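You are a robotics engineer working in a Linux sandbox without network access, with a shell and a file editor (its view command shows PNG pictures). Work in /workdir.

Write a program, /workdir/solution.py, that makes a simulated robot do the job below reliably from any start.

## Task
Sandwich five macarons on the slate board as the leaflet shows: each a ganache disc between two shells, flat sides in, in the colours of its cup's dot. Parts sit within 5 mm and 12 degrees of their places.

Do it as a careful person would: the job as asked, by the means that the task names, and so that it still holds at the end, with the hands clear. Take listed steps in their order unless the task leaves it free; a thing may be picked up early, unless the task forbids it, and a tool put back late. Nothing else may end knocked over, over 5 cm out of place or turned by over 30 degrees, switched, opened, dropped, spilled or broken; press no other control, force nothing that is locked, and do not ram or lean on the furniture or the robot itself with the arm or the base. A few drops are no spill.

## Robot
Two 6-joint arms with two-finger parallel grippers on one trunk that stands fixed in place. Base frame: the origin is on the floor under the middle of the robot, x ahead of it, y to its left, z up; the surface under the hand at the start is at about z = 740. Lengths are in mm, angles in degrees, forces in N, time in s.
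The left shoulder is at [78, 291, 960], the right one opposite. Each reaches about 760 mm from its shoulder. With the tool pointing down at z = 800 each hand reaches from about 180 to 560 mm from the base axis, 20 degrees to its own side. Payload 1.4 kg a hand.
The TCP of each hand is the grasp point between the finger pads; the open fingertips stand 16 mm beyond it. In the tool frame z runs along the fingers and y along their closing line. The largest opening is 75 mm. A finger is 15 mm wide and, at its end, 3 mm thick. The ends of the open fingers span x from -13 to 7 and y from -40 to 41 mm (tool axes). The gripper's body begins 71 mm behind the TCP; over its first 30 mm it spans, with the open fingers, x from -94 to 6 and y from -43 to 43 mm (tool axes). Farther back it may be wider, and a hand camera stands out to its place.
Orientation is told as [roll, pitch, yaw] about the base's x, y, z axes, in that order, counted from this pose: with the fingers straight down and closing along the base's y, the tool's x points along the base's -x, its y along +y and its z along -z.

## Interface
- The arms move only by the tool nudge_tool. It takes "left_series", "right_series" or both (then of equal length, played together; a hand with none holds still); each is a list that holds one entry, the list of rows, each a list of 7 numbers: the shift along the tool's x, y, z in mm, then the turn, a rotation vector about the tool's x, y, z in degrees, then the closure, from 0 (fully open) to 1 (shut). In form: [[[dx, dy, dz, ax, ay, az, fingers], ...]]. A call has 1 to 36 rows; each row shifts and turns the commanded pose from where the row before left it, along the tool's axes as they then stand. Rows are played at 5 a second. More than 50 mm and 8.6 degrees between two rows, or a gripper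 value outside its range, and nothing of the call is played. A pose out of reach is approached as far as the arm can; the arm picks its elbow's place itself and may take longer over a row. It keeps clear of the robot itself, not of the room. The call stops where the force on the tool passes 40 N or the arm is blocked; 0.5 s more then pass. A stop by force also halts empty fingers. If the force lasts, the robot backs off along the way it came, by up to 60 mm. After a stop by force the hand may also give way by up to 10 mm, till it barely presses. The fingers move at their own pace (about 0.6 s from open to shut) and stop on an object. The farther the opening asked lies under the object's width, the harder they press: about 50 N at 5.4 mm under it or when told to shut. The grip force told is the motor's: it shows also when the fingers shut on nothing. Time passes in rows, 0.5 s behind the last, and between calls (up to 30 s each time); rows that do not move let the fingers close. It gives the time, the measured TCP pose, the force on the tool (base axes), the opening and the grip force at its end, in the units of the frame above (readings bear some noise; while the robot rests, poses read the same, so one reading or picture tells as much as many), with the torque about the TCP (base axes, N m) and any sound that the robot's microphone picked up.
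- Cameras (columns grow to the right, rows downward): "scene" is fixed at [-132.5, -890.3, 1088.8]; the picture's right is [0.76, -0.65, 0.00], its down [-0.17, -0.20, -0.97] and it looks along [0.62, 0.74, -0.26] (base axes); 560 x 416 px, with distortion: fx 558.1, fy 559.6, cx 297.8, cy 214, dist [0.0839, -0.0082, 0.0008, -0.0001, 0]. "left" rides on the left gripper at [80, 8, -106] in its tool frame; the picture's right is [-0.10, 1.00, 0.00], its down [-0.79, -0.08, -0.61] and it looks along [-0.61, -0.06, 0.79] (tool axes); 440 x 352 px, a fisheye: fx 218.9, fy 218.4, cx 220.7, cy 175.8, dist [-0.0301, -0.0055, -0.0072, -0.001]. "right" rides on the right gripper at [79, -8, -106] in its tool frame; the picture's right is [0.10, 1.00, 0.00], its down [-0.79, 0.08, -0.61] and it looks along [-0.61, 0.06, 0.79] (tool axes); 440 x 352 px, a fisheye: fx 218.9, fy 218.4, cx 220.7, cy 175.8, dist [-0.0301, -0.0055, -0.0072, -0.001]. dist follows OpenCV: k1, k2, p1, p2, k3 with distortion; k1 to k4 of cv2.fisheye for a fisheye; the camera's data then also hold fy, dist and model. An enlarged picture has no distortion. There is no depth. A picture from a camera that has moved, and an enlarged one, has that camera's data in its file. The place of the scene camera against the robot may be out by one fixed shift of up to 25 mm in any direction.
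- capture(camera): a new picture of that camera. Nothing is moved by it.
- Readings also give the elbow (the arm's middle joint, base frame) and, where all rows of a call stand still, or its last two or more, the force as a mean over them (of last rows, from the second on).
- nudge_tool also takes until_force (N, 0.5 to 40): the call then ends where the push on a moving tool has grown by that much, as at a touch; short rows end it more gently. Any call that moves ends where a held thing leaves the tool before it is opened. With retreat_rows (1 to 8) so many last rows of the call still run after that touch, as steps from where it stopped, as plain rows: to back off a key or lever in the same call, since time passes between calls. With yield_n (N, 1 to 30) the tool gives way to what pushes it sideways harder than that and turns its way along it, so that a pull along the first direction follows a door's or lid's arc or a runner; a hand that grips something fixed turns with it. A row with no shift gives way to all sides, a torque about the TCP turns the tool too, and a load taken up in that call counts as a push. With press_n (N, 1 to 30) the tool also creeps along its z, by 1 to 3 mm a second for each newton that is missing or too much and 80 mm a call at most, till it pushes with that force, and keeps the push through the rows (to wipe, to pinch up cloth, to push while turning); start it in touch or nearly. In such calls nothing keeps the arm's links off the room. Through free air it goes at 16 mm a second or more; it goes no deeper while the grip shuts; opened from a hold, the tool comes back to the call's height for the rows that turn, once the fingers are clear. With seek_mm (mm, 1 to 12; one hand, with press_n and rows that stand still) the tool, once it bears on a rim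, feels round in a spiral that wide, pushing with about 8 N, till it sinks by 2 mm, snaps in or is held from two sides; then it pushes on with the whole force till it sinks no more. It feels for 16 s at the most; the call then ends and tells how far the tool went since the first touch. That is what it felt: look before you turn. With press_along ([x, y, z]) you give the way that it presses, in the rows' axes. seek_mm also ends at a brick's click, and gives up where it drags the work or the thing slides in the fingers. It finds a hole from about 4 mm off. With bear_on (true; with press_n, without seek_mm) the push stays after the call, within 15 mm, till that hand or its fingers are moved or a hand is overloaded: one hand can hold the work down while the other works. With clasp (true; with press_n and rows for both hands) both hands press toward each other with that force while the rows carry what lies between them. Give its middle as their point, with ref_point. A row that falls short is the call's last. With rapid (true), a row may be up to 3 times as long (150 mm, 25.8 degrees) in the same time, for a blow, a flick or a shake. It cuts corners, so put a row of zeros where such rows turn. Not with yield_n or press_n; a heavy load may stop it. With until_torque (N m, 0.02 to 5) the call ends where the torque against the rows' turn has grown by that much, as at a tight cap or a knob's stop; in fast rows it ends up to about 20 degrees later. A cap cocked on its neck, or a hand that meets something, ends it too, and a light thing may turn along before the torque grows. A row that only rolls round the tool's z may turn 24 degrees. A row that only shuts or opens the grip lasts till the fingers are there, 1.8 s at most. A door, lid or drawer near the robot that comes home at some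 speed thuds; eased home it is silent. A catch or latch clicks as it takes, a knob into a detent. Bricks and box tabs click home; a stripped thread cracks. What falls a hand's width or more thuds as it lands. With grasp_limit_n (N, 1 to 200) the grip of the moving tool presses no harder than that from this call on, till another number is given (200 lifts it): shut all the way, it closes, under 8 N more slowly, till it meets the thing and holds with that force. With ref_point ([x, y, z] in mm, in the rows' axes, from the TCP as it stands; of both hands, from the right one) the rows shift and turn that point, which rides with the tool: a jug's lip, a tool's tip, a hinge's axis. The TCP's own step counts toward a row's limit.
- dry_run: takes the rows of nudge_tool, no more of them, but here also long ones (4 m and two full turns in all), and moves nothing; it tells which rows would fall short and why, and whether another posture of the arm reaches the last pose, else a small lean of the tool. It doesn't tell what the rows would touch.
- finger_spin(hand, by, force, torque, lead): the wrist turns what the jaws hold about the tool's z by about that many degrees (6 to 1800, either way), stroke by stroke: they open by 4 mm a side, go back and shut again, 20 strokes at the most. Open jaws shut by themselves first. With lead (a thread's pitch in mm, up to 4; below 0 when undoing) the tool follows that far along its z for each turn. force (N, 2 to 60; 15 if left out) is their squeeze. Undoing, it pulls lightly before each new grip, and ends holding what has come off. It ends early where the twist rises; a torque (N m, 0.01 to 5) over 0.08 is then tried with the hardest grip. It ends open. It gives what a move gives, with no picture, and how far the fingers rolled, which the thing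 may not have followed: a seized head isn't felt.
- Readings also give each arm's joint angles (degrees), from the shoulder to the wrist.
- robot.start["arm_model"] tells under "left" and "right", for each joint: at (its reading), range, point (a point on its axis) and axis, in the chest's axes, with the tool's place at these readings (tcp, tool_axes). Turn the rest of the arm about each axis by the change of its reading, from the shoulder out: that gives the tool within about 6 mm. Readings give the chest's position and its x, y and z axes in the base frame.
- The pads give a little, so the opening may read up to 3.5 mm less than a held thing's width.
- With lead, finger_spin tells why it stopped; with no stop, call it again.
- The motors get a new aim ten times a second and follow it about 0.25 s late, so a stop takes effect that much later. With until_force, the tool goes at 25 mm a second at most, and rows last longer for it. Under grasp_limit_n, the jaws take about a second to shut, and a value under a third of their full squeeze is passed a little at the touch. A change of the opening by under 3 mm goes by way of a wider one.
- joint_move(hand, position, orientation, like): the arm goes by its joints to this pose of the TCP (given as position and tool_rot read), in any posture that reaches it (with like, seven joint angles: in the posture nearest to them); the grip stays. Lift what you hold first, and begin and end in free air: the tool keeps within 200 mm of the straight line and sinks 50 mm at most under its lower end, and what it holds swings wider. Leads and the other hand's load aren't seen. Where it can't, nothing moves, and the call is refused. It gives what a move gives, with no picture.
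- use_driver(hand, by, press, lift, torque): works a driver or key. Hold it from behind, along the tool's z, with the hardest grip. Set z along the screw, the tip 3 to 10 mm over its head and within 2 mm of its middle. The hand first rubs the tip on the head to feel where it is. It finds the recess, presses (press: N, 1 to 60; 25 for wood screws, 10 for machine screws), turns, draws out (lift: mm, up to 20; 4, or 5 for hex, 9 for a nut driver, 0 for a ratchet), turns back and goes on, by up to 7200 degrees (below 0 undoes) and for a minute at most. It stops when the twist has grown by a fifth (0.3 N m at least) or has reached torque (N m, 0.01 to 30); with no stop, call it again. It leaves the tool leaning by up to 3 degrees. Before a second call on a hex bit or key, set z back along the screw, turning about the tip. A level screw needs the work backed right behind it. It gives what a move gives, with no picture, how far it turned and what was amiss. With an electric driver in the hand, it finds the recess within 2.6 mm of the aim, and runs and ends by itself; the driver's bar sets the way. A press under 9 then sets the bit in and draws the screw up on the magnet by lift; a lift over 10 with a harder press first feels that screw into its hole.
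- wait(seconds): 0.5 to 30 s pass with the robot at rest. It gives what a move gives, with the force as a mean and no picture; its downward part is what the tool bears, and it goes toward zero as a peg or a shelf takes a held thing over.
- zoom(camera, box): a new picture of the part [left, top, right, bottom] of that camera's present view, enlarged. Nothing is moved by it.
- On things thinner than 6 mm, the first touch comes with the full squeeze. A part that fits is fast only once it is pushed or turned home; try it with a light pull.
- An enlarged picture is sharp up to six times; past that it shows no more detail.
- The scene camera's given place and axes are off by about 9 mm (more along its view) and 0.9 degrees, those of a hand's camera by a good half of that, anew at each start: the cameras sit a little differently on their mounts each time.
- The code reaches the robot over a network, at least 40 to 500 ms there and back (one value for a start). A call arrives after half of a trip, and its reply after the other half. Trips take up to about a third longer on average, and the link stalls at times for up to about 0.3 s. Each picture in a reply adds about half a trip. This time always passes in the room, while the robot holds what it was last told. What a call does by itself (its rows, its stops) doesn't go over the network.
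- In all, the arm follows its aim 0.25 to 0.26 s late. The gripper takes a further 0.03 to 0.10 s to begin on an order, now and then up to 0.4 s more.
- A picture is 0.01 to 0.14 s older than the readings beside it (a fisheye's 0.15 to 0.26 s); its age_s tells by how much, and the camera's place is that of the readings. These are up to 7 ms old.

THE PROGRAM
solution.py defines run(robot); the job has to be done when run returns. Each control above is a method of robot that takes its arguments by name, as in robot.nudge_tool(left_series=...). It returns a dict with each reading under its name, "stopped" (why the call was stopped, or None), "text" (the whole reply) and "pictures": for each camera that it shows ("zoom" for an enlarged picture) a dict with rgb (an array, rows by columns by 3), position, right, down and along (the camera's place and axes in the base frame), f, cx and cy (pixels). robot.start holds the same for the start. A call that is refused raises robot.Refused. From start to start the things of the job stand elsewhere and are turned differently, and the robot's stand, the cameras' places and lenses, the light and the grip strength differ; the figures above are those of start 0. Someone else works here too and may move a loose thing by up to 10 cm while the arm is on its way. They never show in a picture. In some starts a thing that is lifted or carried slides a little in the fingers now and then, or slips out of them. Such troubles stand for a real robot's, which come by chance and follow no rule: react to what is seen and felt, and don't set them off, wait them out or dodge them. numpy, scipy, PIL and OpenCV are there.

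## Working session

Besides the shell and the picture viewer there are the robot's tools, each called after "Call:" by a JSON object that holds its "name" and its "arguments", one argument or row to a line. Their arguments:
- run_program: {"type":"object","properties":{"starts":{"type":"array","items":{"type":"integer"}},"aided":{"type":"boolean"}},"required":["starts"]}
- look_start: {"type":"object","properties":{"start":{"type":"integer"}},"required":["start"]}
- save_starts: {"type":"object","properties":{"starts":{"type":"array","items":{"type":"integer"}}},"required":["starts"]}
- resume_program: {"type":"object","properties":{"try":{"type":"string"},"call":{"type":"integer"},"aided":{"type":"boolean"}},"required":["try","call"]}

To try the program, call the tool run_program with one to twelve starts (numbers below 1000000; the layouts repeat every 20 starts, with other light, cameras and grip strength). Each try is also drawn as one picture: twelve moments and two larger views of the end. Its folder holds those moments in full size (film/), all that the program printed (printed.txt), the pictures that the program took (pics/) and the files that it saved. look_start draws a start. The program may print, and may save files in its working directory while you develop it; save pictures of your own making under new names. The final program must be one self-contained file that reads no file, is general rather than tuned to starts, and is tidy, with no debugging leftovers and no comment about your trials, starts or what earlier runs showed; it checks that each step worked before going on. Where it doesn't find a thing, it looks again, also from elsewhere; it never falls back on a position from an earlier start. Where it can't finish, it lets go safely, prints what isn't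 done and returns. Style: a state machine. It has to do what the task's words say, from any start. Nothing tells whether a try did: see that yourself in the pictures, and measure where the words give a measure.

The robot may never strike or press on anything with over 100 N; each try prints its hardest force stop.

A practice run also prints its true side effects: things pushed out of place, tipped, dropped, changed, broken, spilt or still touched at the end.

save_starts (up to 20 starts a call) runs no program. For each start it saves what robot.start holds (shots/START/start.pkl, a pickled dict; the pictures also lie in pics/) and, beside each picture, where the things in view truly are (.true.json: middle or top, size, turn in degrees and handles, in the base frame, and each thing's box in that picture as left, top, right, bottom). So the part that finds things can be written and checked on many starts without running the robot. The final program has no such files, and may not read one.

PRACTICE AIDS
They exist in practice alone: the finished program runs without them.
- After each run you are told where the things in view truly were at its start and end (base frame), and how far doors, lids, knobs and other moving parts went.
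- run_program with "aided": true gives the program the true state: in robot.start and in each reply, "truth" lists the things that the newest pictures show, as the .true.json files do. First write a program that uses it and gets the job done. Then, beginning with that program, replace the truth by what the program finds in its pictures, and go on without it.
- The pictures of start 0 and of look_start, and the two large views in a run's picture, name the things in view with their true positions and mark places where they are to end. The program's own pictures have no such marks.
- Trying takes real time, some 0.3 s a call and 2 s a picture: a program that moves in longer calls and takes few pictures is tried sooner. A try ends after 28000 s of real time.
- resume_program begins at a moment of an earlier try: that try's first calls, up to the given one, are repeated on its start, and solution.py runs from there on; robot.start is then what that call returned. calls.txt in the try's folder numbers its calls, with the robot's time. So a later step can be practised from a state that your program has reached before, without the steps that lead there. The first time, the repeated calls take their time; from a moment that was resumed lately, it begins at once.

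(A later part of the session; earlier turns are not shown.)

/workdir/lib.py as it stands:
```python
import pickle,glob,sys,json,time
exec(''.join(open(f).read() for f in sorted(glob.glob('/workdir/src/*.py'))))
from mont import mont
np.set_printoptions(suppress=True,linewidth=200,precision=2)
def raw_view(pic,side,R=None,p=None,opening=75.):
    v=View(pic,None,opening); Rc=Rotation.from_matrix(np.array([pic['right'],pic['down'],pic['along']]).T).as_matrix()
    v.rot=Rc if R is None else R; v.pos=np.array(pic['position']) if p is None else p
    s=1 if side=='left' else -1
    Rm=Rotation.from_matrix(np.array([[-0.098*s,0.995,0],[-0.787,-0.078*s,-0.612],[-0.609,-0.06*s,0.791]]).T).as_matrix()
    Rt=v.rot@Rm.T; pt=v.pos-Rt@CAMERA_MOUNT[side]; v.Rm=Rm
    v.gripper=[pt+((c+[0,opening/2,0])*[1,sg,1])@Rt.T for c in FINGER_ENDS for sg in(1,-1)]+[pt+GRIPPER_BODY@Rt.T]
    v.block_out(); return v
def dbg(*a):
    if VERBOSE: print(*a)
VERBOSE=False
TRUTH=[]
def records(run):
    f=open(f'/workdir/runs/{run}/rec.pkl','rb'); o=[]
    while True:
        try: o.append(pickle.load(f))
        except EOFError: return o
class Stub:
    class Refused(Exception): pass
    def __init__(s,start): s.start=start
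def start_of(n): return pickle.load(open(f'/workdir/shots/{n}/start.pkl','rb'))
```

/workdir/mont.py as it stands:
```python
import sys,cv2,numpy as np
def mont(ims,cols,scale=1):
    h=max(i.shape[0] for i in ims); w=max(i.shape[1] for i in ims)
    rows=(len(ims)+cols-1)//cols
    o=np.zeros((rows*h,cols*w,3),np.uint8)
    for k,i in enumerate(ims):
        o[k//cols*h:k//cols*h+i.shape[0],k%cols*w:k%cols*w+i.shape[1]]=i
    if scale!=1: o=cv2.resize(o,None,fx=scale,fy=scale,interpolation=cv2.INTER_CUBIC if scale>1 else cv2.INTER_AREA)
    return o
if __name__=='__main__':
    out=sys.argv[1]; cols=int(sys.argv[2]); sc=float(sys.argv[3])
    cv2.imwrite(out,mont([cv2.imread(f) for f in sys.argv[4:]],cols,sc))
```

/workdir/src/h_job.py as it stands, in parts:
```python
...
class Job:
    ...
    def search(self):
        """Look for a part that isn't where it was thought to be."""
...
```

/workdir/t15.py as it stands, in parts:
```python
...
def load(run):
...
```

Call:
{"name": "run_program", "arguments": {
  "starts": [13],
  "aided": true
}}

```text
start 13: the program ran to its end; ended at 106 s after 319 calls; force stops 0; side effects: none; picture: runs/011_start13/film.png
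truly, at the start (base frame, mm): slate board middle [339.0, -118.0, 749.0], turned -87.0 degrees; green shell middle [418.0, 216.0, 749.0], turned 86.0 degrees; chocolate ganache disc middle [424.0, -485.0, 748.0], turned -93.0 degrees; green shell middle [422.0, 301.0, 749.0], turned 63.0 degrees; yellow shell middle [218.0, 229.0, 749.0], turned 86.0 degrees; mango ganache disc middle [361.0, -415.0, 748.0], turned -93.0 degrees; yellow shell middle [222.0, 297.0, 749.0], turned -94.0 degrees; purple shell middle [351.0, 221.0, 749.0], turned 86.0 degrees; vanilla ganache disc middle [357.0, -481.0, 748.0], turned -93.0 degrees; purple shell middle [356.0, 288.0, 749.0], turned -94.0 degrees; brown shell middle [485.0, 212.0, 749.0], turned 86.0 degrees; caramel ganache disc middle [494.0, -422.0, 748.0], turned -93.0 degrees; brown shell middle [490.0, 280.0, 749.0], turned -94.0 degrees; blue shell middle [285.0, 225.0, 749.0], turned 86.0 degrees; raspberry ganache disc middle [428.0, -419.0, 748.0], turned -93.0 degrees; blue shell middle [289.0, 293.0, 749.0], turned -94.0 degrees
truly, at the end (base frame, mm): slate board middle [339.0, -118.0, 749.0], turned -87.0 degrees; green shell middle [418.0, 216.0, 749.0], turned 86.0 degrees; chocolate ganache disc middle [424.0, -485.0, 748.0], turned -93.0 degrees; green shell middle [422.0, 301.0, 749.0], turned 63.0 degrees; yellow shell middle [218.0, 229.0, 749.0], turned 86.0 degrees; mango ganache disc middle [361.0, -415.0, 748.0], turned -93.0 degrees; yellow shell middle [222.0, 297.0, 749.0], turned -94.0 degrees; purple shell middle [351.0, 221.0, 749.0], turned 86.0 degrees; vanilla ganache disc middle [357.0, -481.0, 748.0], turned -93.0 degrees; purple shell middle [356.0, 288.0, 749.0], turned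 -94.0 degrees; brown shell middle [485.0, 212.0, 749.0], turned 86.0 degrees; caramel ganache disc middle [494.0, -422.0, 748.0], turned -93.0 degrees; brown shell middle [490.0, 280.0, 749.0], turned -94.0 degrees; blue shell middle [285.0, 225.0, 749.0], turned 86.0 degrees; raspberry ganache disc middle [428.0, -419.0, 748.0], turned -93.0 degrees; blue shell middle [289.0, 293.0, 749.0], turned -94.0 degrees
```

```bash
cd /workdir && python3 - <<'E'
import pickle,re,collections
O=pickle.load(open('runs/011_start13/dry.pkl','rb'))
print(O[0][4][:900]); print(O[200][4][:900])
print(collections.Counter(re.sub(r'[\d.]+','#',o[4])[:230] for o in O).most_common(8))
E
```

```text
left hand would fall short: row 23, 24, 25, 26, 27, 28, 29, 30, 31 (row 23: the arm would meet the robot's body; short by 6.0 mm and 0.0 degrees; no clear posture reaches the last pose from here)
left hand would fall short: row 24, 25, 26, 27, 28, 29, 30, 31 (row 24: the arm would meet the robot's body; short by 6.0 mm and 0.0 degrees; no clear posture reaches the last pose from here)
[('every row is in reach', 96), ("left hand would fall short: row #, #, #, #, #, #, #, #, # (row #: the arm would meet the robot's body; short by # mm and # degrees; no clear posture reaches the last pose from here)", 22), ("left hand would fall short: row #, #, #, #, #, #, #, # (row #: the arm would meet the robot's body; short by # mm and # degrees; no clear posture reaches the last pose from here)", 16), ("left hand would fall short: row #, #, #, #, #, #, #, #, #, # (row #: the arm would meet the robot's body; short by # mm and # degrees; no clear posture reaches the last pose from here)", 15), ("left hand would fall short: row #, #, #, #, #, #, #, #, #, #, # (row #: the arm would meet the robot's body; short by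 # mm and # degrees; no clear posture reaches the last pose from here)", 12), ("left hand would fall short: row #, #, #, # (row #: the arm would meet the robot's body; short by # mm and # degrees; no clear posture reaches the last pose from here)", 11), ("left hand would fall short: row #, #, #, #, #, # (row #: the arm would meet the robot's body; short by # mm and # degrees; no clear posture reaches the last pose from here)", 8), ("left hand would fall short: row #, #, #, #, #, #, # (row #: the arm would meet the robot's body; short by # mm and # degrees; no clear posture reaches the last pose from here)", 7)]
```

```bash
cd /workdir && cat > t22.py <<'E'
from lib import *
import re,collections
O=pickle.load(open('runs/011_start13/dry.pkl','rb'))
print(collections.Counter(re.search(r'\(row \d+: ([^;)]*)',o[4]).group(1) for o in O if '(row' in o[4]))
T={}
for side,P,yaw,pitch,t in O:
    m=re.search(r'\(row (\d+): ([^;)]*)',t)
    T[side,P[2],abs(P[1]),pitch,yaw if side=='left' else -yaw]='  - ' if not m else '%3d%s'%(320-5*(int(m.group(1))-1),' ' if 'body' in m.group(2) else '*')
for side,zs,ys in(('left',(765,820,900),(60,160,230,300,400,480)),('right',(765,),(60,230,480))):
  for z in zs:
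    for y in ys: print(side,z,str(y).rjust(3),' | '.join(' '.join(T[side,z,y,p,w] for w in(-70,-35,0,35,70)) for p in(-10,5,20)))
E
python3 t22.py
```

```text
Counter({"the arm would meet the robot's body": 204, 'joint 6 at its end (1 is at the shoulder': 15})
left 765  60 210  185    -  185  210  | 215  235  250  240  235* | 220  265  290  275  300*
left 765 160 210  185    -  185  210  | 215  200  250  235  215  | 220  265  290  275  220 
left 765 230 210  185    -  190  210  | 220  200  245  200  215  | 225  270  295  275  225 
left 765 300 215  190  170  190  210  | 220  200  205  200  220  | 225  270  295  280  225 
left 765 400 215  190    -  180  215  | 220  205  185  195  220  | 225  215  295  280  225 
left 765 480 205  190    -    -    -  | 205  200  170    -    -  | 235* 200  185  280  225 
left 820  60 205  185    -  185  205  | 210  195    -  195  235* | 215  205  175  205  300*
left 820 160 210  185    -  185  210  | 210  195    -  195  210  | 215  205  175  205  215 
left 820 230 210  185    -  185  210  | 210  205  180  195  210  | 215  205  215  205  215 
left 820 300 210  185  200  190  210  | 210  195  225  195  210  | 220  205  230  205  220 
left 820 400 210  190    -  190  210  | 215  195    -  200  215  | 220  205  180  205  220 
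left 820 480 195  190    -    -    -  | 195  185    -    -    -  | 235* 185  180    -    - 
left 900  60   -    -    -    -  190* |   -    -    -    -  235* |   -    -    -    -  300*
left 900 160   -    -    -    -    -  |   -    -    -    -    -  |   -  185    -    -  210*
left 900 230   -    -    -    -    -  |   -  200    -    -    -  |   -  225  210  170    - 
left 900 300 175    -  180    -  175  | 185    -  220    -  185  | 190    -  255  190  190 
left 900 400   -    -    -    -    -  |   -    -    -  190    -  |   -    -    -  225  170 
left 900 480   -    -    -    -    -  | 175*   -    -    -    -  | 235*   -    -    -    - 
right 765  60 210  185    -  185  210  | 215  200  250  230  235* | 220  265  290  275  300*
right 765 230 210  185    -  185  210  | 220  200  245  200  215  | 225  270  295  275  225 
right 765 480 205  190    -    -    -  | 205  200  170    -  180  | 235* 200  185  280  225 
```

```bash
cd /workdir && ls && wc -l src/*.py && cat build.py && cat src/a_head.py src/b_geom.py
```

```text
build.py
cal1.py
cal2.py
cal3.py
cal4.py
cal5.pkl
cal5.py
cal6.py
ds
dsl.py
exp1.py
exp_base.py
harness.py
kin.py
lib.py
log.txt
mont.py
moves.pkl
old
pics
replay.py
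runs
shots
solution.py
sp.pkl
src
start0
t1.py
t10.py
t11.py
t12.py
t13.py
t14.py
t15.py
t16.py
t17.py
t18.py
t19.py
t2.py
t20.py
t21.py
t22.py
t3.py
t4.py
t5.py
t6.py
t7.py
t8.py
t9.py
tab.py
v
views.pkl
vis.py
x_dry.py
x_hunt.py
  102 src/a_head.py
   93 src/b_geom.py
  360 src/c_vision.py
  135 src/d_calib.py
  112 src/e_hand.py
  301 src/f_scene.py
  124 src/g_plan.py
  287 src/h_job.py
 1514 total
import glob,sys
src=''.join(open(f).read() for f in sorted(glob.glob('/workdir/src/*.py')))
if len(sys.argv)>1 and sys.argv[1]=='final':
    src=''.join(l for l in src.splitlines(True) if not l.rstrip().endswith('#dbg'))
else:
    src+=''.join(open(f).read() for f in sys.argv[1:])+open('/workdir/harness.py').read()
compile(src,'solution.py','exec'); open('/workdir/solution.py','w').write(src); print(len(src.splitlines()),'lines')
"""Sandwich five macarons on the slate board.

The layers go on in the leaflet's order: all lower shells (flat side up), all
ganache discs, all upper shells (flat side down).  The hand cameras find the
things and calibrate the arms against them; every grasp and every placing is
aimed from a close picture and checked in another one.  A part that no single
arm can bring to its cup is handed over on a free spot of its tray.

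Units: mm, degrees, N.  Positions are in the base frame unless said otherwise.
"""
import itertools
from collections import Counter
from copy import copy
from dataclasses import dataclass, field, replace
from enum import Enum, auto

import cv2
import numpy as np
from scipy.optimize import linear_sum_assignment
from scipy.spatial.transform import Rotation

# ---------------------------------------------------------------- the things

TABLE_Z, TRAY_Z, SLATE_Z, RIM_Z = 740.0, 744.0, 753.9, 758.1
CUP_OFFSETS, DOT_OFFSET = 66.0 * np.arange(-2, 3), 39.8
UP = np.array([0.0, 0.0, 1.0])


def lathe(profile):
    """Points on a body of revolution, from (height, radius) pairs."""
    turn = np.linspace(0, 2 * np.pi, 72, endpoint=False)
    return np.array([[r * np.cos(a), r * np.sin(a), z] for z, r in profile for a in turn])


SHELL_PROFILE = [(-5, 20.0), (-3, 20.65), (-0.5, 20.05), (1.5, 19.2), (3, 17.4), (4.2, 13.5), (5, 5)]
SHAPES = {
    'upper': lathe(SHELL_PROFILE),
    'lower': lathe([(-z, r) for z, r in SHELL_PROFILE]),
    'ganache': lathe([(-4, 17.5), (-3.1, 18.7), (3.1, 18.7), (4, 17.5)]),
    'dot': lathe([(0, 12.55)]),
    'rim': lathe([(0, 24.35), (SLATE_Z - RIM_Z, 24.35)]),
}
# The lit tops; the flanks under them may be lost in shadow.
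FACES = {**SHAPES, 'lower': lathe([(5, 19.85), (3.3, 20.45)]), 'ganache': lathe([(4, 17.5), (3.1, 18.7)]),
         'rim': lathe([(0, 24.35)])}

DIAMETER = {'disc': 39.5, 'upper': 41.0, 'lower': 41.0, 'ganache': 37.2, 'dot': 25.1, 'rim': 48.7}
USUAL_Z = {'disc': 749.0, 'dot': SLATE_Z, 'rim': RIM_Z}
HALF_HEIGHT = {'lower': 5.0, 'ganache': 4.0, 'upper': 5.0}
FLAT_UP = {'lower': 1, 'ganache': 0, 'upper': -1}
LAYERS = ['lower', 'ganache', 'upper']
STACK_Z = {'lower': 759.0, 'ganache': 768.0, 'upper': 777.0}    # middles of the parts in a cup

SHELL_COLOURS = {'green': (150, 188, 111), 'yellow': (217, 188, 81), 'purple': (159, 123, 178),
                 'blue': (107, 156, 190), 'brown': (121, 83, 58)}
GANACHE_COLOURS = {'mango': (240, 150, 58), 'vanilla': (228, 222, 205), 'caramel': (212, 165, 100),
                   'raspberry': (187, 56, 70), 'chocolate': (84, 63, 51)}
COLOURS = {**SHELL_COLOURS, **GANACHE_COLOURS}
# Hue range (degrees) and least saturations by which coloured discs are cut out of a picture.
HUE_BANDS = [((6, 66), (0.24, 0.32, 0.42)), ((66, 145), (0.15, 0.25)), ((172, 228), (0.14, 0.22, 0.3, 0.37)),
             ((245, 320), (0.09, 0.16, 0.22)), ((325, 368), (0.4,))]
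WHITE_LEVELS = (110, 130, 150, 170, 190, 210, 228, 243)

LEAFLET_HALF_WIDTH, LEAFLET_LENGTH, LEAFLET_LEAN = 210.0, 300.0, 30.0

# ----------------------------------------------------------------- the robot

CAMERA_MOUNT = {'left': np.array([79.5, 7.8, -106.3]), 'right': np.array([79.5, -7.8, -106.3])}
FINGERTIP = np.array([6.5, 0.0, 16.0])      # tool frame: between the near corners of the tips
FULL_OPENING = 75.3
GRIP_FORCE, TOUCH_FORCE = 10, 12
CLOSE_UP = [110, 70, 330, 246]              # part of a hand camera's view around the fingertips
# Corners of a finger and of the gripper's body (tool frame; a finger's y counts from its pad).
FINGER_ENDS = [np.array(corners, float) for corners in (
    [(6.5, 0, 16), (6.5, 3, 16), (-3.5, 0, 16), (-3.5, 3, 16), (6.5, 0, -12), (6.5, 7, -12), (-32, 0, -12)],
    [(6.5, 0, -12), (6.5, 7, -12), (-32, 0, -12), (6.5, 0, -66), (6.5, 28, -66), (-94, 0, -66), (-94, 24, -66)])]
GRIPPER_BODY = np.array([(x, y, z) for x in (6, -94) for y in (-62, 62) for z in (-62, -104)], float)
# Balls (x, y, z, radius) that stand for a finger and for the rest of the hand when room is reckoned.
FINGER_BALLS = np.array([(4.5, 1.5, 14, 2), (-2, 1.5, 14, 2), (2, 3, 0, 4.5), (-14, 3, 2, 4),
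                         (-3, 7, -25, 9), (-42, 7, -25, 9), (-80, 12, -62, 14)])
BODY_BALLS = np.array([(x, y, -82, 19) for x in (-8, -78) for y in (-46, 0, 46)] + [(82, 0, -110, 20)])
ARM_RADIUS, LEAST_ELBOW = 50.0, 15.0
PLATFORM = np.array([-400, -500, 0]), np.array([168, 500, 856])     # the robot's own stand

# ------------------------------------------------------------------ the work

HOVER_Z = 805.0                                             # of the fingertips, between the places
TIP_HEIGHT = {'lower': 4.5, 'ganache': 1.8, 'upper': 1.2}   # of the fingertips over a held part's underside
OPEN_BY = 13.0                                              # over a part's width
PITCHES = np.arange(-10.0, 46, 5)
RELAY_COST = 2.5

# Stances as fingertips' x, y, z, then yaw and pitch.
PARKS = {'left': (203, 505, 965, 55, 0), 'right': (265, -443, 965, -35, 0)}
FIRST_LOOKS = [(340, -400, 950, -15, 55), (290, -340, 890, -15, 15), (300, -250, 870, 15, 30), (270, -130, 890, 5, 5)]
# The other looks hold for a leaflet that stands at NEAR_LEAFLET, and are shifted with the real one.
NEAR_LEAFLET = np.array([450.0, -190.0, 0.0])
CLOSE_LOOKS = {
    'right': [(340, -20, 850, 45, 30), (310, -100, 850, -10, 10), (320, -250, 835, 20, 20),
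              (300, -500, 850, -25, 10), (380, -490, 835, -20, 30)],
    'left': [(340, 270, 950, -5, 55), (330, 290, 845, -45, 30), (430, 170, 835, -10, 30), (290, 160, 850, -5, 10),
             (330, 40, 845, 10, 25), (300, -20, 855, -50, 20)]}

# ------------------------------------------------------------------ geometry

TOOL_DOWN = np.diag([-1.0, 1.0, -1.0])
JOINTS = [0, 1, 3, 4, 5, 6]


def norm(v):
    return float(np.linalg.norm(v))


def turn(rotvec):
    """Rotation matrix of a rotation vector in degrees (also of a stack of them)."""
    flat = Rotation.from_rotvec(np.reshape(rotvec, (-1, 3)), degrees=True).as_matrix()
    return flat.reshape(np.shape(rotvec) + (3,))


def rotvec(matrix):
    return Rotation.from_matrix(matrix.reshape(-1, 3, 3)).as_rotvec(degrees=True).reshape(matrix.shape[:-1])


def attitude(yaw, pitch):
    """Tool axes with a level closing line and the fingers leaning forward by pitch."""
    return turn(np.multiply.outer(yaw, UP)) @ turn(np.multiply.outer(pitch, [0, -1, 0])) @ TOOL_DOWN


def bearing(v):
    return float(np.degrees(np.arctan2(v[1], v[0])))


def heading(yaw):
    angle = np.radians(yaw)
    return np.stack([np.cos(angle), np.sin(angle), np.zeros_like(angle)], -1)


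def gap(a, b):
    """Distance as seen from above."""
    return norm(np.subtract(a[:2], b[:2]))


def at_height(p, z):
    return np.array([p[0], p[1], z], float)


def flip(matrix):
    """Transpose, for stacks too."""
    return np.swapaxes(matrix, -1, -2)


def apply(matrix, vector):
    """Matrix times vector, for stacks of either."""
    return (matrix @ np.asarray(vector, float)[..., None])[..., 0]


class Chain:
    """Kinematics of one arm."""

    def __init__(self, model, chest):
        self.home = np.array(model['at'])[JOINTS]
        self.limits = np.array(model['range'])[JOINTS]
        self.points = np.array(model['point'])[JOINTS] + chest
        axes = np.array(model['axis'])[JOINTS]
        self.axes = axes / np.linalg.norm(axes, axis=1, keepdims=True)
        self.tcp = np.array(model['tcp']) + chest
        self.tool = Rotation.from_matrix(np.array(model['tool_axes']).T).as_matrix()
        self.shoulder = self.points[0]

    def forward(self, q):
        """TCP, tool axes, joint points and joint axes at the angles q (also at a stack of them)."""
        steps = turn(self.axes * (q - self.home)[..., None])
        rot, shift = np.broadcast_to(np.eye(3), q.shape[:-1] + (3, 3)), np.zeros(3)
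        points, axes = [], []
        for j in range(6):
            points.append(rot @ self.points[j] + shift)
            axes.append(rot @ self.axes[j])
            rot = rot @ steps[..., j, :, :]
            shift = points[-1] - rot @ self.points[j]
        return rot @ self.tcp + shift, rot @ self.tool, np.stack(points, -2), np.stack(axes, -2)

    def inverse(self, p, rot, margin=0.0):
        """Joint angles for a pose (also for a stack), and how far, about in mm, they fall short."""
        q = np.broadcast_to(self.home, p.shape[:-1] + (6,)).copy()
        low, high = self.limits[:, 0] + margin, self.limits[:, 1] - margin
        for _ in range(20):
            here, rot_here, points, axes = self.forward(q)
            miss = np.concatenate([p - here, 200 * np.radians(rotvec(rot @ flip(rot_here)))], -1)
            jac = np.concatenate([np.cross(axes, here[..., None, :] - points), 200 * axes], -1)
            step = np.degrees(np.linalg.solve(jac @ flip(jac) + 20 * np.eye(6), jac @ miss[..., None]))[..., 0]
            step *= np.minimum(1, 25 / (np.abs(step).max(-1, keepdims=True) + 1e-9))
            q, before = np.clip(q + step, low, high), q
            if np.abs(q - before).max() < 0.003:
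                break
        return q, np.linalg.norm(miss, axis=-1)
```

```bash
cd /workdir && cat src/c_vision.py
```

```text
# ------------------------------------------------------------------ pictures

class View:
    """A hand camera's picture, the arm's angles, and the camera's true pose as far as it is known."""

    def __init__(self, picture, q, opening):
        self.rgb = picture['rgb'].astype(np.float32)
        self.focal = np.array([picture['f'], picture.get('fy', picture['f'])])
        self.middle = np.array([picture['cx'], picture['cy']]) - 0.5
        self.fisheye = picture['dist'] if picture.get('model') == 'fisheye' else None
        self.q, self.opening = q, opening
        self.drift = np.zeros(6)
        self.pos = self.rot = None
        self.gripper = self.cover = None
        self.sightings = []

    def _stretch(self, angle):
        k, a2 = self.fisheye, np.minimum(angle ** 2, 1.7)
        return 1 + a2 * (k[0] + a2 * (k[1] + a2 * (k[2] + a2 * k[3])))

    def pixels(self, points):
        local = (np.asarray(points, float) - self.pos) @ self.rot
        if self.fisheye is None:
            flat = local[..., :2] / np.maximum(local[..., 2:], 0.05 * np.linalg.norm(local, axis=-1, keepdims=True))
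            return flat * self.focal + self.middle
        radius = np.maximum(np.linalg.norm(local[..., :2], axis=-1, keepdims=True), 1e-9)
        angle = np.arctan2(radius, local[..., 2:])
        return local[..., :2] / radius * angle * self._stretch(angle) * self.focal + self.middle

    def rays(self, pixels):
        flat = (np.asarray(pixels, float) - self.middle) / self.focal
        radius = np.maximum(np.linalg.norm(flat, axis=-1, keepdims=True), 1e-9)
        angle = np.arctan(radius)
        if self.fisheye is not None:
            for _ in range(8):
                angle = radius / self._stretch(angle)
        return np.concatenate([flat / radius * np.sin(angle), np.cos(angle)], -1) @ self.rot.T

    def on_plane(self, pixels, z):
        rays = self.rays(pixels)
        return self.pos + rays * (z - self.pos[2]) / np.minimum(rays[..., 2:], -0.02)

    def colours(self, pixels):
        grid = np.asarray(pixels, np.float32).reshape(-1, pixels.shape[-2], 2)
        return cv2.remap(self.rgb, grid, None, cv2.INTER_LINEAR).reshape(pixels.shape[:-1] + (3,))

    def pixels_per_mm(self, point):
        return self.focal[0] / norm(point - self.pos)

    def _fill(self, points, level, margin):
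        hull = cv2.convexHull(np.round(self.pixels(points)).astype(np.int32))
        cv2.fillConvexPoly(self.cover, hull, level)
        cv2.polylines(self.cover, [hull], True, level, max(1, int(2 * margin * self.pixels_per_mm(points.mean(0)))))

    def level(self, centre):
        """Of two things that overlap in the picture, the one with the higher level hides the other."""
        return float(centre[2] - 0.01 * gap(centre, self.pos))

    def block_out(self, things=()):
        """Note what the gripper and these (kind, centre) things hide."""
        self.cover = np.zeros(self.rgb.shape[:2], np.float32)
        for kind, centre in sorted(things, key=lambda thing: self.level(thing[1])):
            self._fill(SHAPES[kind] + centre, self.level(centre), 1.0)
        for corners in self.gripper:
            self._fill(corners, 1e4, 1.0)
        if self.fisheye is not None:
            rows, columns = np.indices(self.cover.shape)
            self.cover[np.hypot(columns - self.middle[0], rows - self.middle[1]) > 0.97 * self.focal[0]] = 1e4

    def shows(self, pixels, level=1e3):
        """Which pixels lie in the picture with nothing of a higher level in front."""
        size = np.array(self.cover.shape[::-1])
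        index = np.clip(np.round(pixels), 0, size - 1).astype(int)
        inside = ((pixels > 1) & (pixels < size - 2)).all(-1)
        return inside & (self.cover[index[..., 1], index[..., 0]] < level + 0.2)

    def ring(self, centre, radius, count=24):
        """Pixels of a level circle."""
        angles = np.linspace(0, 2 * np.pi, count, endpoint=False)
        return self.pixels(centre + radius * np.c_[np.cos(angles), np.sin(angles), np.zeros(count)])

    def colour_around(self, centre, radius, level=1e3):
        """Median colour on a level circle, or None where too little of it shows."""
        pixels = self.ring(centre, radius)
        seen = self.shows(pixels, level)
        return np.median(self.colours(pixels)[seen], 0) if seen.mean() > 0.3 else None


def chroma(rgb):
    return (rgb + 4) / np.sum(rgb + 4, axis=-1, keepdims=True)


def unlikeness(rgb, name):
    """How far a colour lies from a named one, whatever the exposure; under 1 is a fair match."""
    gains = np.geomspace(0.5, 1.9, 30)
    shades = np.minimum(np.outer(gains, COLOURS[name]), 255)
    return float(np.min(np.linalg.norm(chroma(shades) - chroma(rgb), axis=1) / 0.05
                        + np.abs(np.log(shades.sum(1) / (rgb.sum() + 1))) / 0.3 + np.log(gains) ** 2 / 0.6))


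def name_each(colours, names):
    """Give every list of colour readings its own name, so that they fit best together."""
    names = list(names)
    _, picks = linear_sum_assignment([[np.mean([unlikeness(rgb, name) for rgb in readings]) for name in names]
                                      for readings in colours])
    return [names[i] for i in picks]


def akin(rgb, other):
    """Whether two colours may be the same one under another exposure."""
    a, b = chroma(rgb) - 1 / 3, chroma(other) - 1 / 3
    return norm(a - b) < 0.03 + 0.65 * max(norm(a), norm(b))


@dataclass
class Blob:
    """A round patch: a disc of any kind, a cup's dot or a cup's rim."""
    sort: str
    centre: np.ndarray
    width: float
    colour: np.ndarray
    flaw: float


def find_blobs(view, slack=0.15):
    """The round patches in a picture whose sizes are right within this share."""
    smooth = cv2.GaussianBlur(view.rgb, (0, 0), 0.7)
    hue, saturation, value = cv2.split(cv2.cvtColor(smooth / 255, cv2.COLOR_RGB2HSV))
    masks = [((hue - low) % 360 < high - low) & (saturation > least) & (value > 0.1)
             for (low, high), leasts in HUE_BANDS for least in leasts]
    masks += [(smooth.min(2) > level) & (saturation < 0.3) for level in WHITE_LEVELS]
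    blobs = [_as_blob(view, contour, slack) for mask in masks
             for contour in cv2.findContours(mask.astype(np.uint8), cv2.RETR_LIST, cv2.CHAIN_APPROX_NONE)[0]]
    kept = []
    for blob in sorted(filter(None, blobs), key=lambda b: b.flaw):
        if all(gap(blob.centre, other.centre) > 0.5 * other.width for other in kept):
            kept.append(blob)
    return kept


def _as_blob(view, contour, slack):
    area = -cv2.contourArea(contour, True)      # holes run the other way round
    if area < 40 or area < 0.88 * cv2.contourArea(cv2.convexHull(contour)):
        return None
    pixels, z = contour[:, 0].astype(float), USUAL_Z['disc']
    points = view.on_plane(pixels, z)
    centre = points.mean(0)
    slope = gap(centre, view.pos) / (view.pos[2] - z)
    if slope > 3 or view.shows(pixels, view.level(centre + 4 * UP)).mean() < 0.85:
        return None
    along = heading(bearing(centre - view.pos))
    frame = np.array([along, np.cross(UP, along)])
    local = (points - centre) @ frame.T
    length, width = np.ptp(local, axis=0) + 0.7 / view.pixels_per_mm(centre)
    fill = cv2.contourArea(local.astype(np.float32)) / (np.pi / 4 * np.prod(np.ptp(local, axis=0)) + 1e-6)
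    if not (15 < width < 70 and 0.88 < fill < 1.12 and 1 - slack < length / width < 1 + slack + 0.22 * slope):
        return None
    centre = centre + (local.max(0) + local.min(0)) / 2 @ frame
    core, colour, ground = (view.colour_around(centre, share * width) for share in (0.08, 0.4, 0.62))
    sort = None if core is None or colour is None or ground is None else _sort_of(core, colour, ground, width)
    if sort is None or abs(np.log(width / DIAMETER[sort])) > slack + 0.04:
        return None
    centre = view.on_plane(view.pixels(centre), USUAL_Z[sort])
    return Blob(sort, centre, width, colour, abs(fill - 1) + abs(np.log(width / DIAMETER[sort])))


def _sort_of(core, colour, ground, width):
    white = colour.min() > 0.8 * colour.max()
    stands_out = ground.sum() < 0.88 * colour.sum()
    if white and core.sum() < 0.55 * colour.sum() and width > 33:
        return 'rim'
    if norm(np.log((core + 20) / (colour + 20))) < 0.3 and width > 29:
        return 'disc' if stands_out or colour.min() < 0.9 * colour.max() else None
    return 'dot' if stands_out else None


@dataclass
class Sighting:
    """A thing's middle as measured in one picture: in the camera's frame, with its weights."""
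    local: np.ndarray
    weights: np.ndarray
    share: float = 1.0          # of the whole outline, the part that fitted
    agreement: float = 1.0      # of the visible outline, the part that fitted
    colour: np.ndarray = None
    mark: object = None         # what was seen,
    spot: np.ndarray = None     # and which point of it (x and y in its own frame, z as it is)

    def centre(self, view):
        return view.pos + view.rot @ self.local

    def centre_at(self, view, z):
        """The middle, if it lies at height z, and by how many spreads its size disagrees with that."""
        centre = self.centre(view)
        rise = np.linalg.solve(self.weights.T @ self.weights, view.rot[2])
        spread = rise @ view.rot[2] + 0.8 ** 2
        return centre + view.rot @ rise * (z - centre[2]) / spread, (centre[2] - z) / np.sqrt(spread)


def rough_sighting(view, blob, mark):
    """A blob as a sighting of a mark; its size tells its distance."""
    ray = blob.centre - view.pos
    sight, distance = ray / norm(ray), norm(view.on_plane(view.pixels(blob.centre), USUAL_Z['disc']) - view.pos)
    along = np.outer(sight, sight)
    weights = (np.eye(3) - along) / (1 + 1 / view.pixels_per_mm(blob.centre)) + along / (0.05 * distance)
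    return Sighting(sight * distance * DIAMETER[blob.sort] / blob.width @ view.rot, weights @ view.rot,
                    mark=mark, spot=USUAL_Z[blob.sort] * UP)


def outline(view, kind, centre, count=56):
    """Points spaced round a shape's top face: their offsets from its middle, pixels and outward normals."""
    shape = FACES[kind]
    pixels = view.pixels(shape + centre)
    hull = cv2.convexHull(pixels.astype(np.float32), returnPoints=False)[:, 0]
    hull = np.r_[hull, hull[0]]
    run = np.r_[0, np.cumsum(np.linalg.norm(np.diff(pixels[hull], axis=0), axis=1))]
    stops = np.linspace(0, run[-1], count, endpoint=False)
    offsets = np.array([np.interp(stops, run, column) for column in shape[hull].T]).T
    pixels = view.pixels(offsets + centre)
    tangents = np.roll(pixels, -1, 0) - np.roll(pixels, 1, 0)
    normals = tangents[:, ::-1] * [1, -1] / (np.linalg.norm(tangents, axis=1, keepdims=True) + 1e-9)
    return offsets, pixels, normals * np.sign(np.sum(normals * (pixels - pixels.mean(0))))


def find_edges(view, pixels, normals, reach, colour, kind):
    """Where along each normal the thing ends (in pixels), and whether that is clear.

    A coloured part ends where its hue ends, so that shade and shadow don't count.
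    Without a colour, the steepest fall into the dark is taken."""
    steps = np.arange(-reach - 2, reach + 2.01, 0.5)
    strip = view.colours(pixels[:, None] + normals[:, None] * steps[:, None])
    change = np.pad(strip[:, 2:] - strip[:, :-2], ((0, 0), (1, 1), (0, 0)))
    index, rows = np.arange(len(steps)), np.arange(len(pixels))
    if colour is None:
        strength = -change.sum(2) / np.sqrt(3)
        end = np.argmax(strength / (strip.sum(2) + 10) ** 2, 1) - 1.5
    else:
        strength = np.linalg.norm(change, axis=2)
        end = np.argmin(np.cumsum(_foreignness(strip, colour, kind) - 0.5, 1), 1) + 0.5
    peak = np.argmax(strength * (np.abs(index - end[:, None]) <= 3), 1)
    top = strength[rows, peak]
    weights = np.maximum(strength - 0.5 * top[:, None], 0) * (np.abs(index - peak[:, None]) <= 3)
    clear = (top > 4) & (peak > 2) & (peak < len(steps) - 3)
    return (weights * steps).sum(1) / np.maximum(weights.sum(1), 1e-6), clear


def _foreignness(strip, colour, kind):
    """0 where a colour may be the part's own, lit or shaded; 1 where it is not.  Strips run outward."""
    own, tints = chroma(colour) - 0.333, chroma(strip) - 0.333
    light = strip.sum(2)
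    ratio = light / np.clip(light[:, :4].mean(1, keepdims=True), 0.75 * colour.sum(), 1.6 * colour.sum())
    if kind == 'ganache' and norm(own) < 0.055 and colour.min() > 0.6 * colour.max():
        darkest = 0.8 if colour.min() < 245 else 0.95
        return np.clip(np.maximum(np.linalg.norm(tints - own, axis=2) / 0.07, 0.5 + (darkest - ratio) / 0.3), 0, 1)
    darkest = 0.68 if kind == 'lower' else 0.0
    along = tints @ own / norm(own)
    across = np.linalg.norm(tints - along[..., None] * own / norm(own), axis=2)
    paler = (1 - along / norm(own)) / 0.75
    other_hue = across / (0.035 + 0.45 * np.maximum(along, 0))
    return np.clip(np.max([paler, other_hue, (ratio - 1.15) / 0.5, 0.5 + (darkest - ratio) / 0.4], 0), 0, 1)


def fit_outline(view, kind, guess, reach=4.0):
    """Fit a shape's outline to the picture's edges, from a guess at most reach mm off.

    On the near side an edge may be the top's brink or the bottom of the flank, whichever it is closer to."""
    centre, level = np.array(guess, float), view.level(guess)
    scale = view.pixels_per_mm(centre)
    if (centre - view.pos) @ view.rot[:, 2] < 40 or scale * DIAMETER[kind] < 11:
        return None
    colour = None
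    if kind in LAYERS:
        colour = view.colour_around(centre + UP * HALF_HEIGHT[kind] * 0.8, 11, level)
        if colour is None:
            return None
    tolerance = 0.35 + (0.3 if kind in LAYERS else 0.1) * scale
    for span, leeway in ((reach, 0.1), (reach / 2, 0.5), (1.2, 8)):
        offsets, pixels, normals = outline(view, kind, centre)
        flank = np.subtract(*[(view.pixels(shapes[kind] + centre) @ normals.T).max(0) for shapes in (SHAPES, FACES)])
        shifts, clear = find_edges(view, pixels + normals * flank[:, None] / 2, normals,
                                   max(2.5, span * scale) + flank.max() / 2, colour, kind)
        shifts += flank / 2
        seen = np.all([view.shows(pixels + normals * step[:, None], level)
                       for step in (0 * flank - 2, flank / 2, flank + 2)], 0)
        use = seen & clear
        if use.sum() < 12:
            return None
        jac = np.array([((view.pixels(offsets + centre + axis) - pixels) * normals).sum(1) for axis in np.eye(3)]).T
        jac, shifts, flank, step = jac[use], shifts[use], flank[use], np.zeros(3)
        for width in tolerance * np.array([8, 4, 3, 2, 1.5, 1, 1, 1]):
            edges = shifts - flank * (shifts - jac @ step > flank / 2)
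            weights = 1 / (1 + ((edges - jac @ step) / width) ** 2) ** 2 / (1 + (flank / width / 2) ** 2 * (width > tolerance))
            normal = jac.T @ (jac * weights[:, None])
            step = np.linalg.solve(normal + np.diag(width / np.array([8, 8, leeway])) ** 2, jac.T @ (weights * edges))
        centre = centre + step
    fitted = np.sum(np.abs(edges - jac @ step) < 2 * tolerance)
    distance = norm(centre - view.pos)
    sight = (centre - view.pos) / distance
    size_error = (0.12 + 0.25 / scale) / (DIAMETER[kind] / 2)
    spread = (np.linalg.inv(normal / (1.5 * tolerance) ** 2 + np.eye(3) / 50 ** 2)
              + np.eye(3) * (0.1 + 0.2 / scale) ** 2 + np.outer(sight, sight) * (size_error * distance) ** 2)
    weights = np.linalg.cholesky(np.linalg.inv(spread)).T @ view.rot
    return Sighting((centre - view.pos) @ view.rot, weights, fitted / len(pixels), fitted / seen.sum(), colour)


def flatness(view, centre, colour):
    """Up to 1 for a shell that lies flat side up, down to -1 for one dome up; 0 where the view doesn't tell.

    The flat side's brink is ruffled, so the far edge is rough; a dome hides that brink and looks smooth."""
    scale, steepness = view.pixels_per_mm(centre), (view.pos - centre)[2] / norm(view.pos - centre)
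    angles = np.linspace(-70, 70, 141)
    outward = heading(bearing(centre - view.pos) + angles)
    brink = centre + 4.5 * UP + 20 * outward
    pixels = view.pixels(brink)
    normals = view.pixels(brink + outward) - pixels
    stretch = np.linalg.norm(normals, axis=1)
    normals /= stretch[:, None]
    shifts, clear = find_edges(view, pixels, normals, 2.5 * scale, colour, 'upper')
    clear &= view.shows(pixels + 2 * normals, view.level(centre))
    if clear.mean() < 0.7 or not 0.45 < steepness < 0.95:
        return 0.0
    radii = (shifts / stretch)[clear]
    ruffle = radii - np.polyval(np.polyfit(angles[clear], radii, 4), angles[clear])
    ruffle = np.convolve(ruffle, np.ones(5) / 5, 'valid')
    roughness = np.percentile(np.abs(ruffle), 70) + 1e-3
    grain = 0.02 + 0.06 / (scale * steepness)
    ruffled = np.hypot(grain, 0.17)
    verdict = np.log(roughness ** 2 / (grain * ruffled)) / np.log(ruffled / grain)
    return float(np.clip(verdict, -1, 1) * np.clip(scale - 0.7, 0, 1))


def find_fingertips(views, mount_pos, mount_rot):
    """The fingertips' middle in the camera's frame, from close-ups of the open fingers on a light ground."""
    step = 0.2
    xs, ys = np.arange(-22, 32, step), np.arange(-62, 62, step)
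    plane = np.stack(np.broadcast_arrays(xs[:, None], ys, FINGERTIP[2]), -1)
    local = (plane - mount_pos) @ mount_rot
    light = np.max([view.colours(view.pixels(view.pos + local @ view.rot.T)).mean(2) for view in views], 0)
    finger, ground = np.percentile(light[:20], 8), np.median(light)
    if ground < 1.8 * finger:
        return None
    dark = cv2.morphologyEx((light < (finger + ground) / 2).astype(np.uint8), cv2.MORPH_OPEN, np.ones((5, 5)))
    labels = cv2.connectedComponents(dark)[1]
    corners = []
    for side in (-1, 1):
        rooted = labels[0][(labels[0] > 0) & (side * ys > 15)]
        if not len(rooted):
            return None
        mask = labels == np.bincount(rooted).argmax()
        apex = np.nonzero(mask.any(1))[0].max()
        rows = mask[max(apex - int(7 / step), 0):max(apex - int(2 / step), 1)]
        if rows.sum(1).max() * step > 14:
            return None
        corners.append([xs[apex], side * (np.median([np.min(side * ys[row]) for row in rows]) - step / 2)])
    (x_a, y_a), (x_b, y_b) = corners
    scale = views[0].opening / (y_b - y_a)
    if abs(x_a - x_b) > 2.5 or not 0.85 < scale < 1.15:
        return None
    return scale * (np.array([[(x_a + x_b) / 2, (y_a + y_b) / 2, FINGERTIP[2]]]) - mount_pos) @ mount_rot
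```

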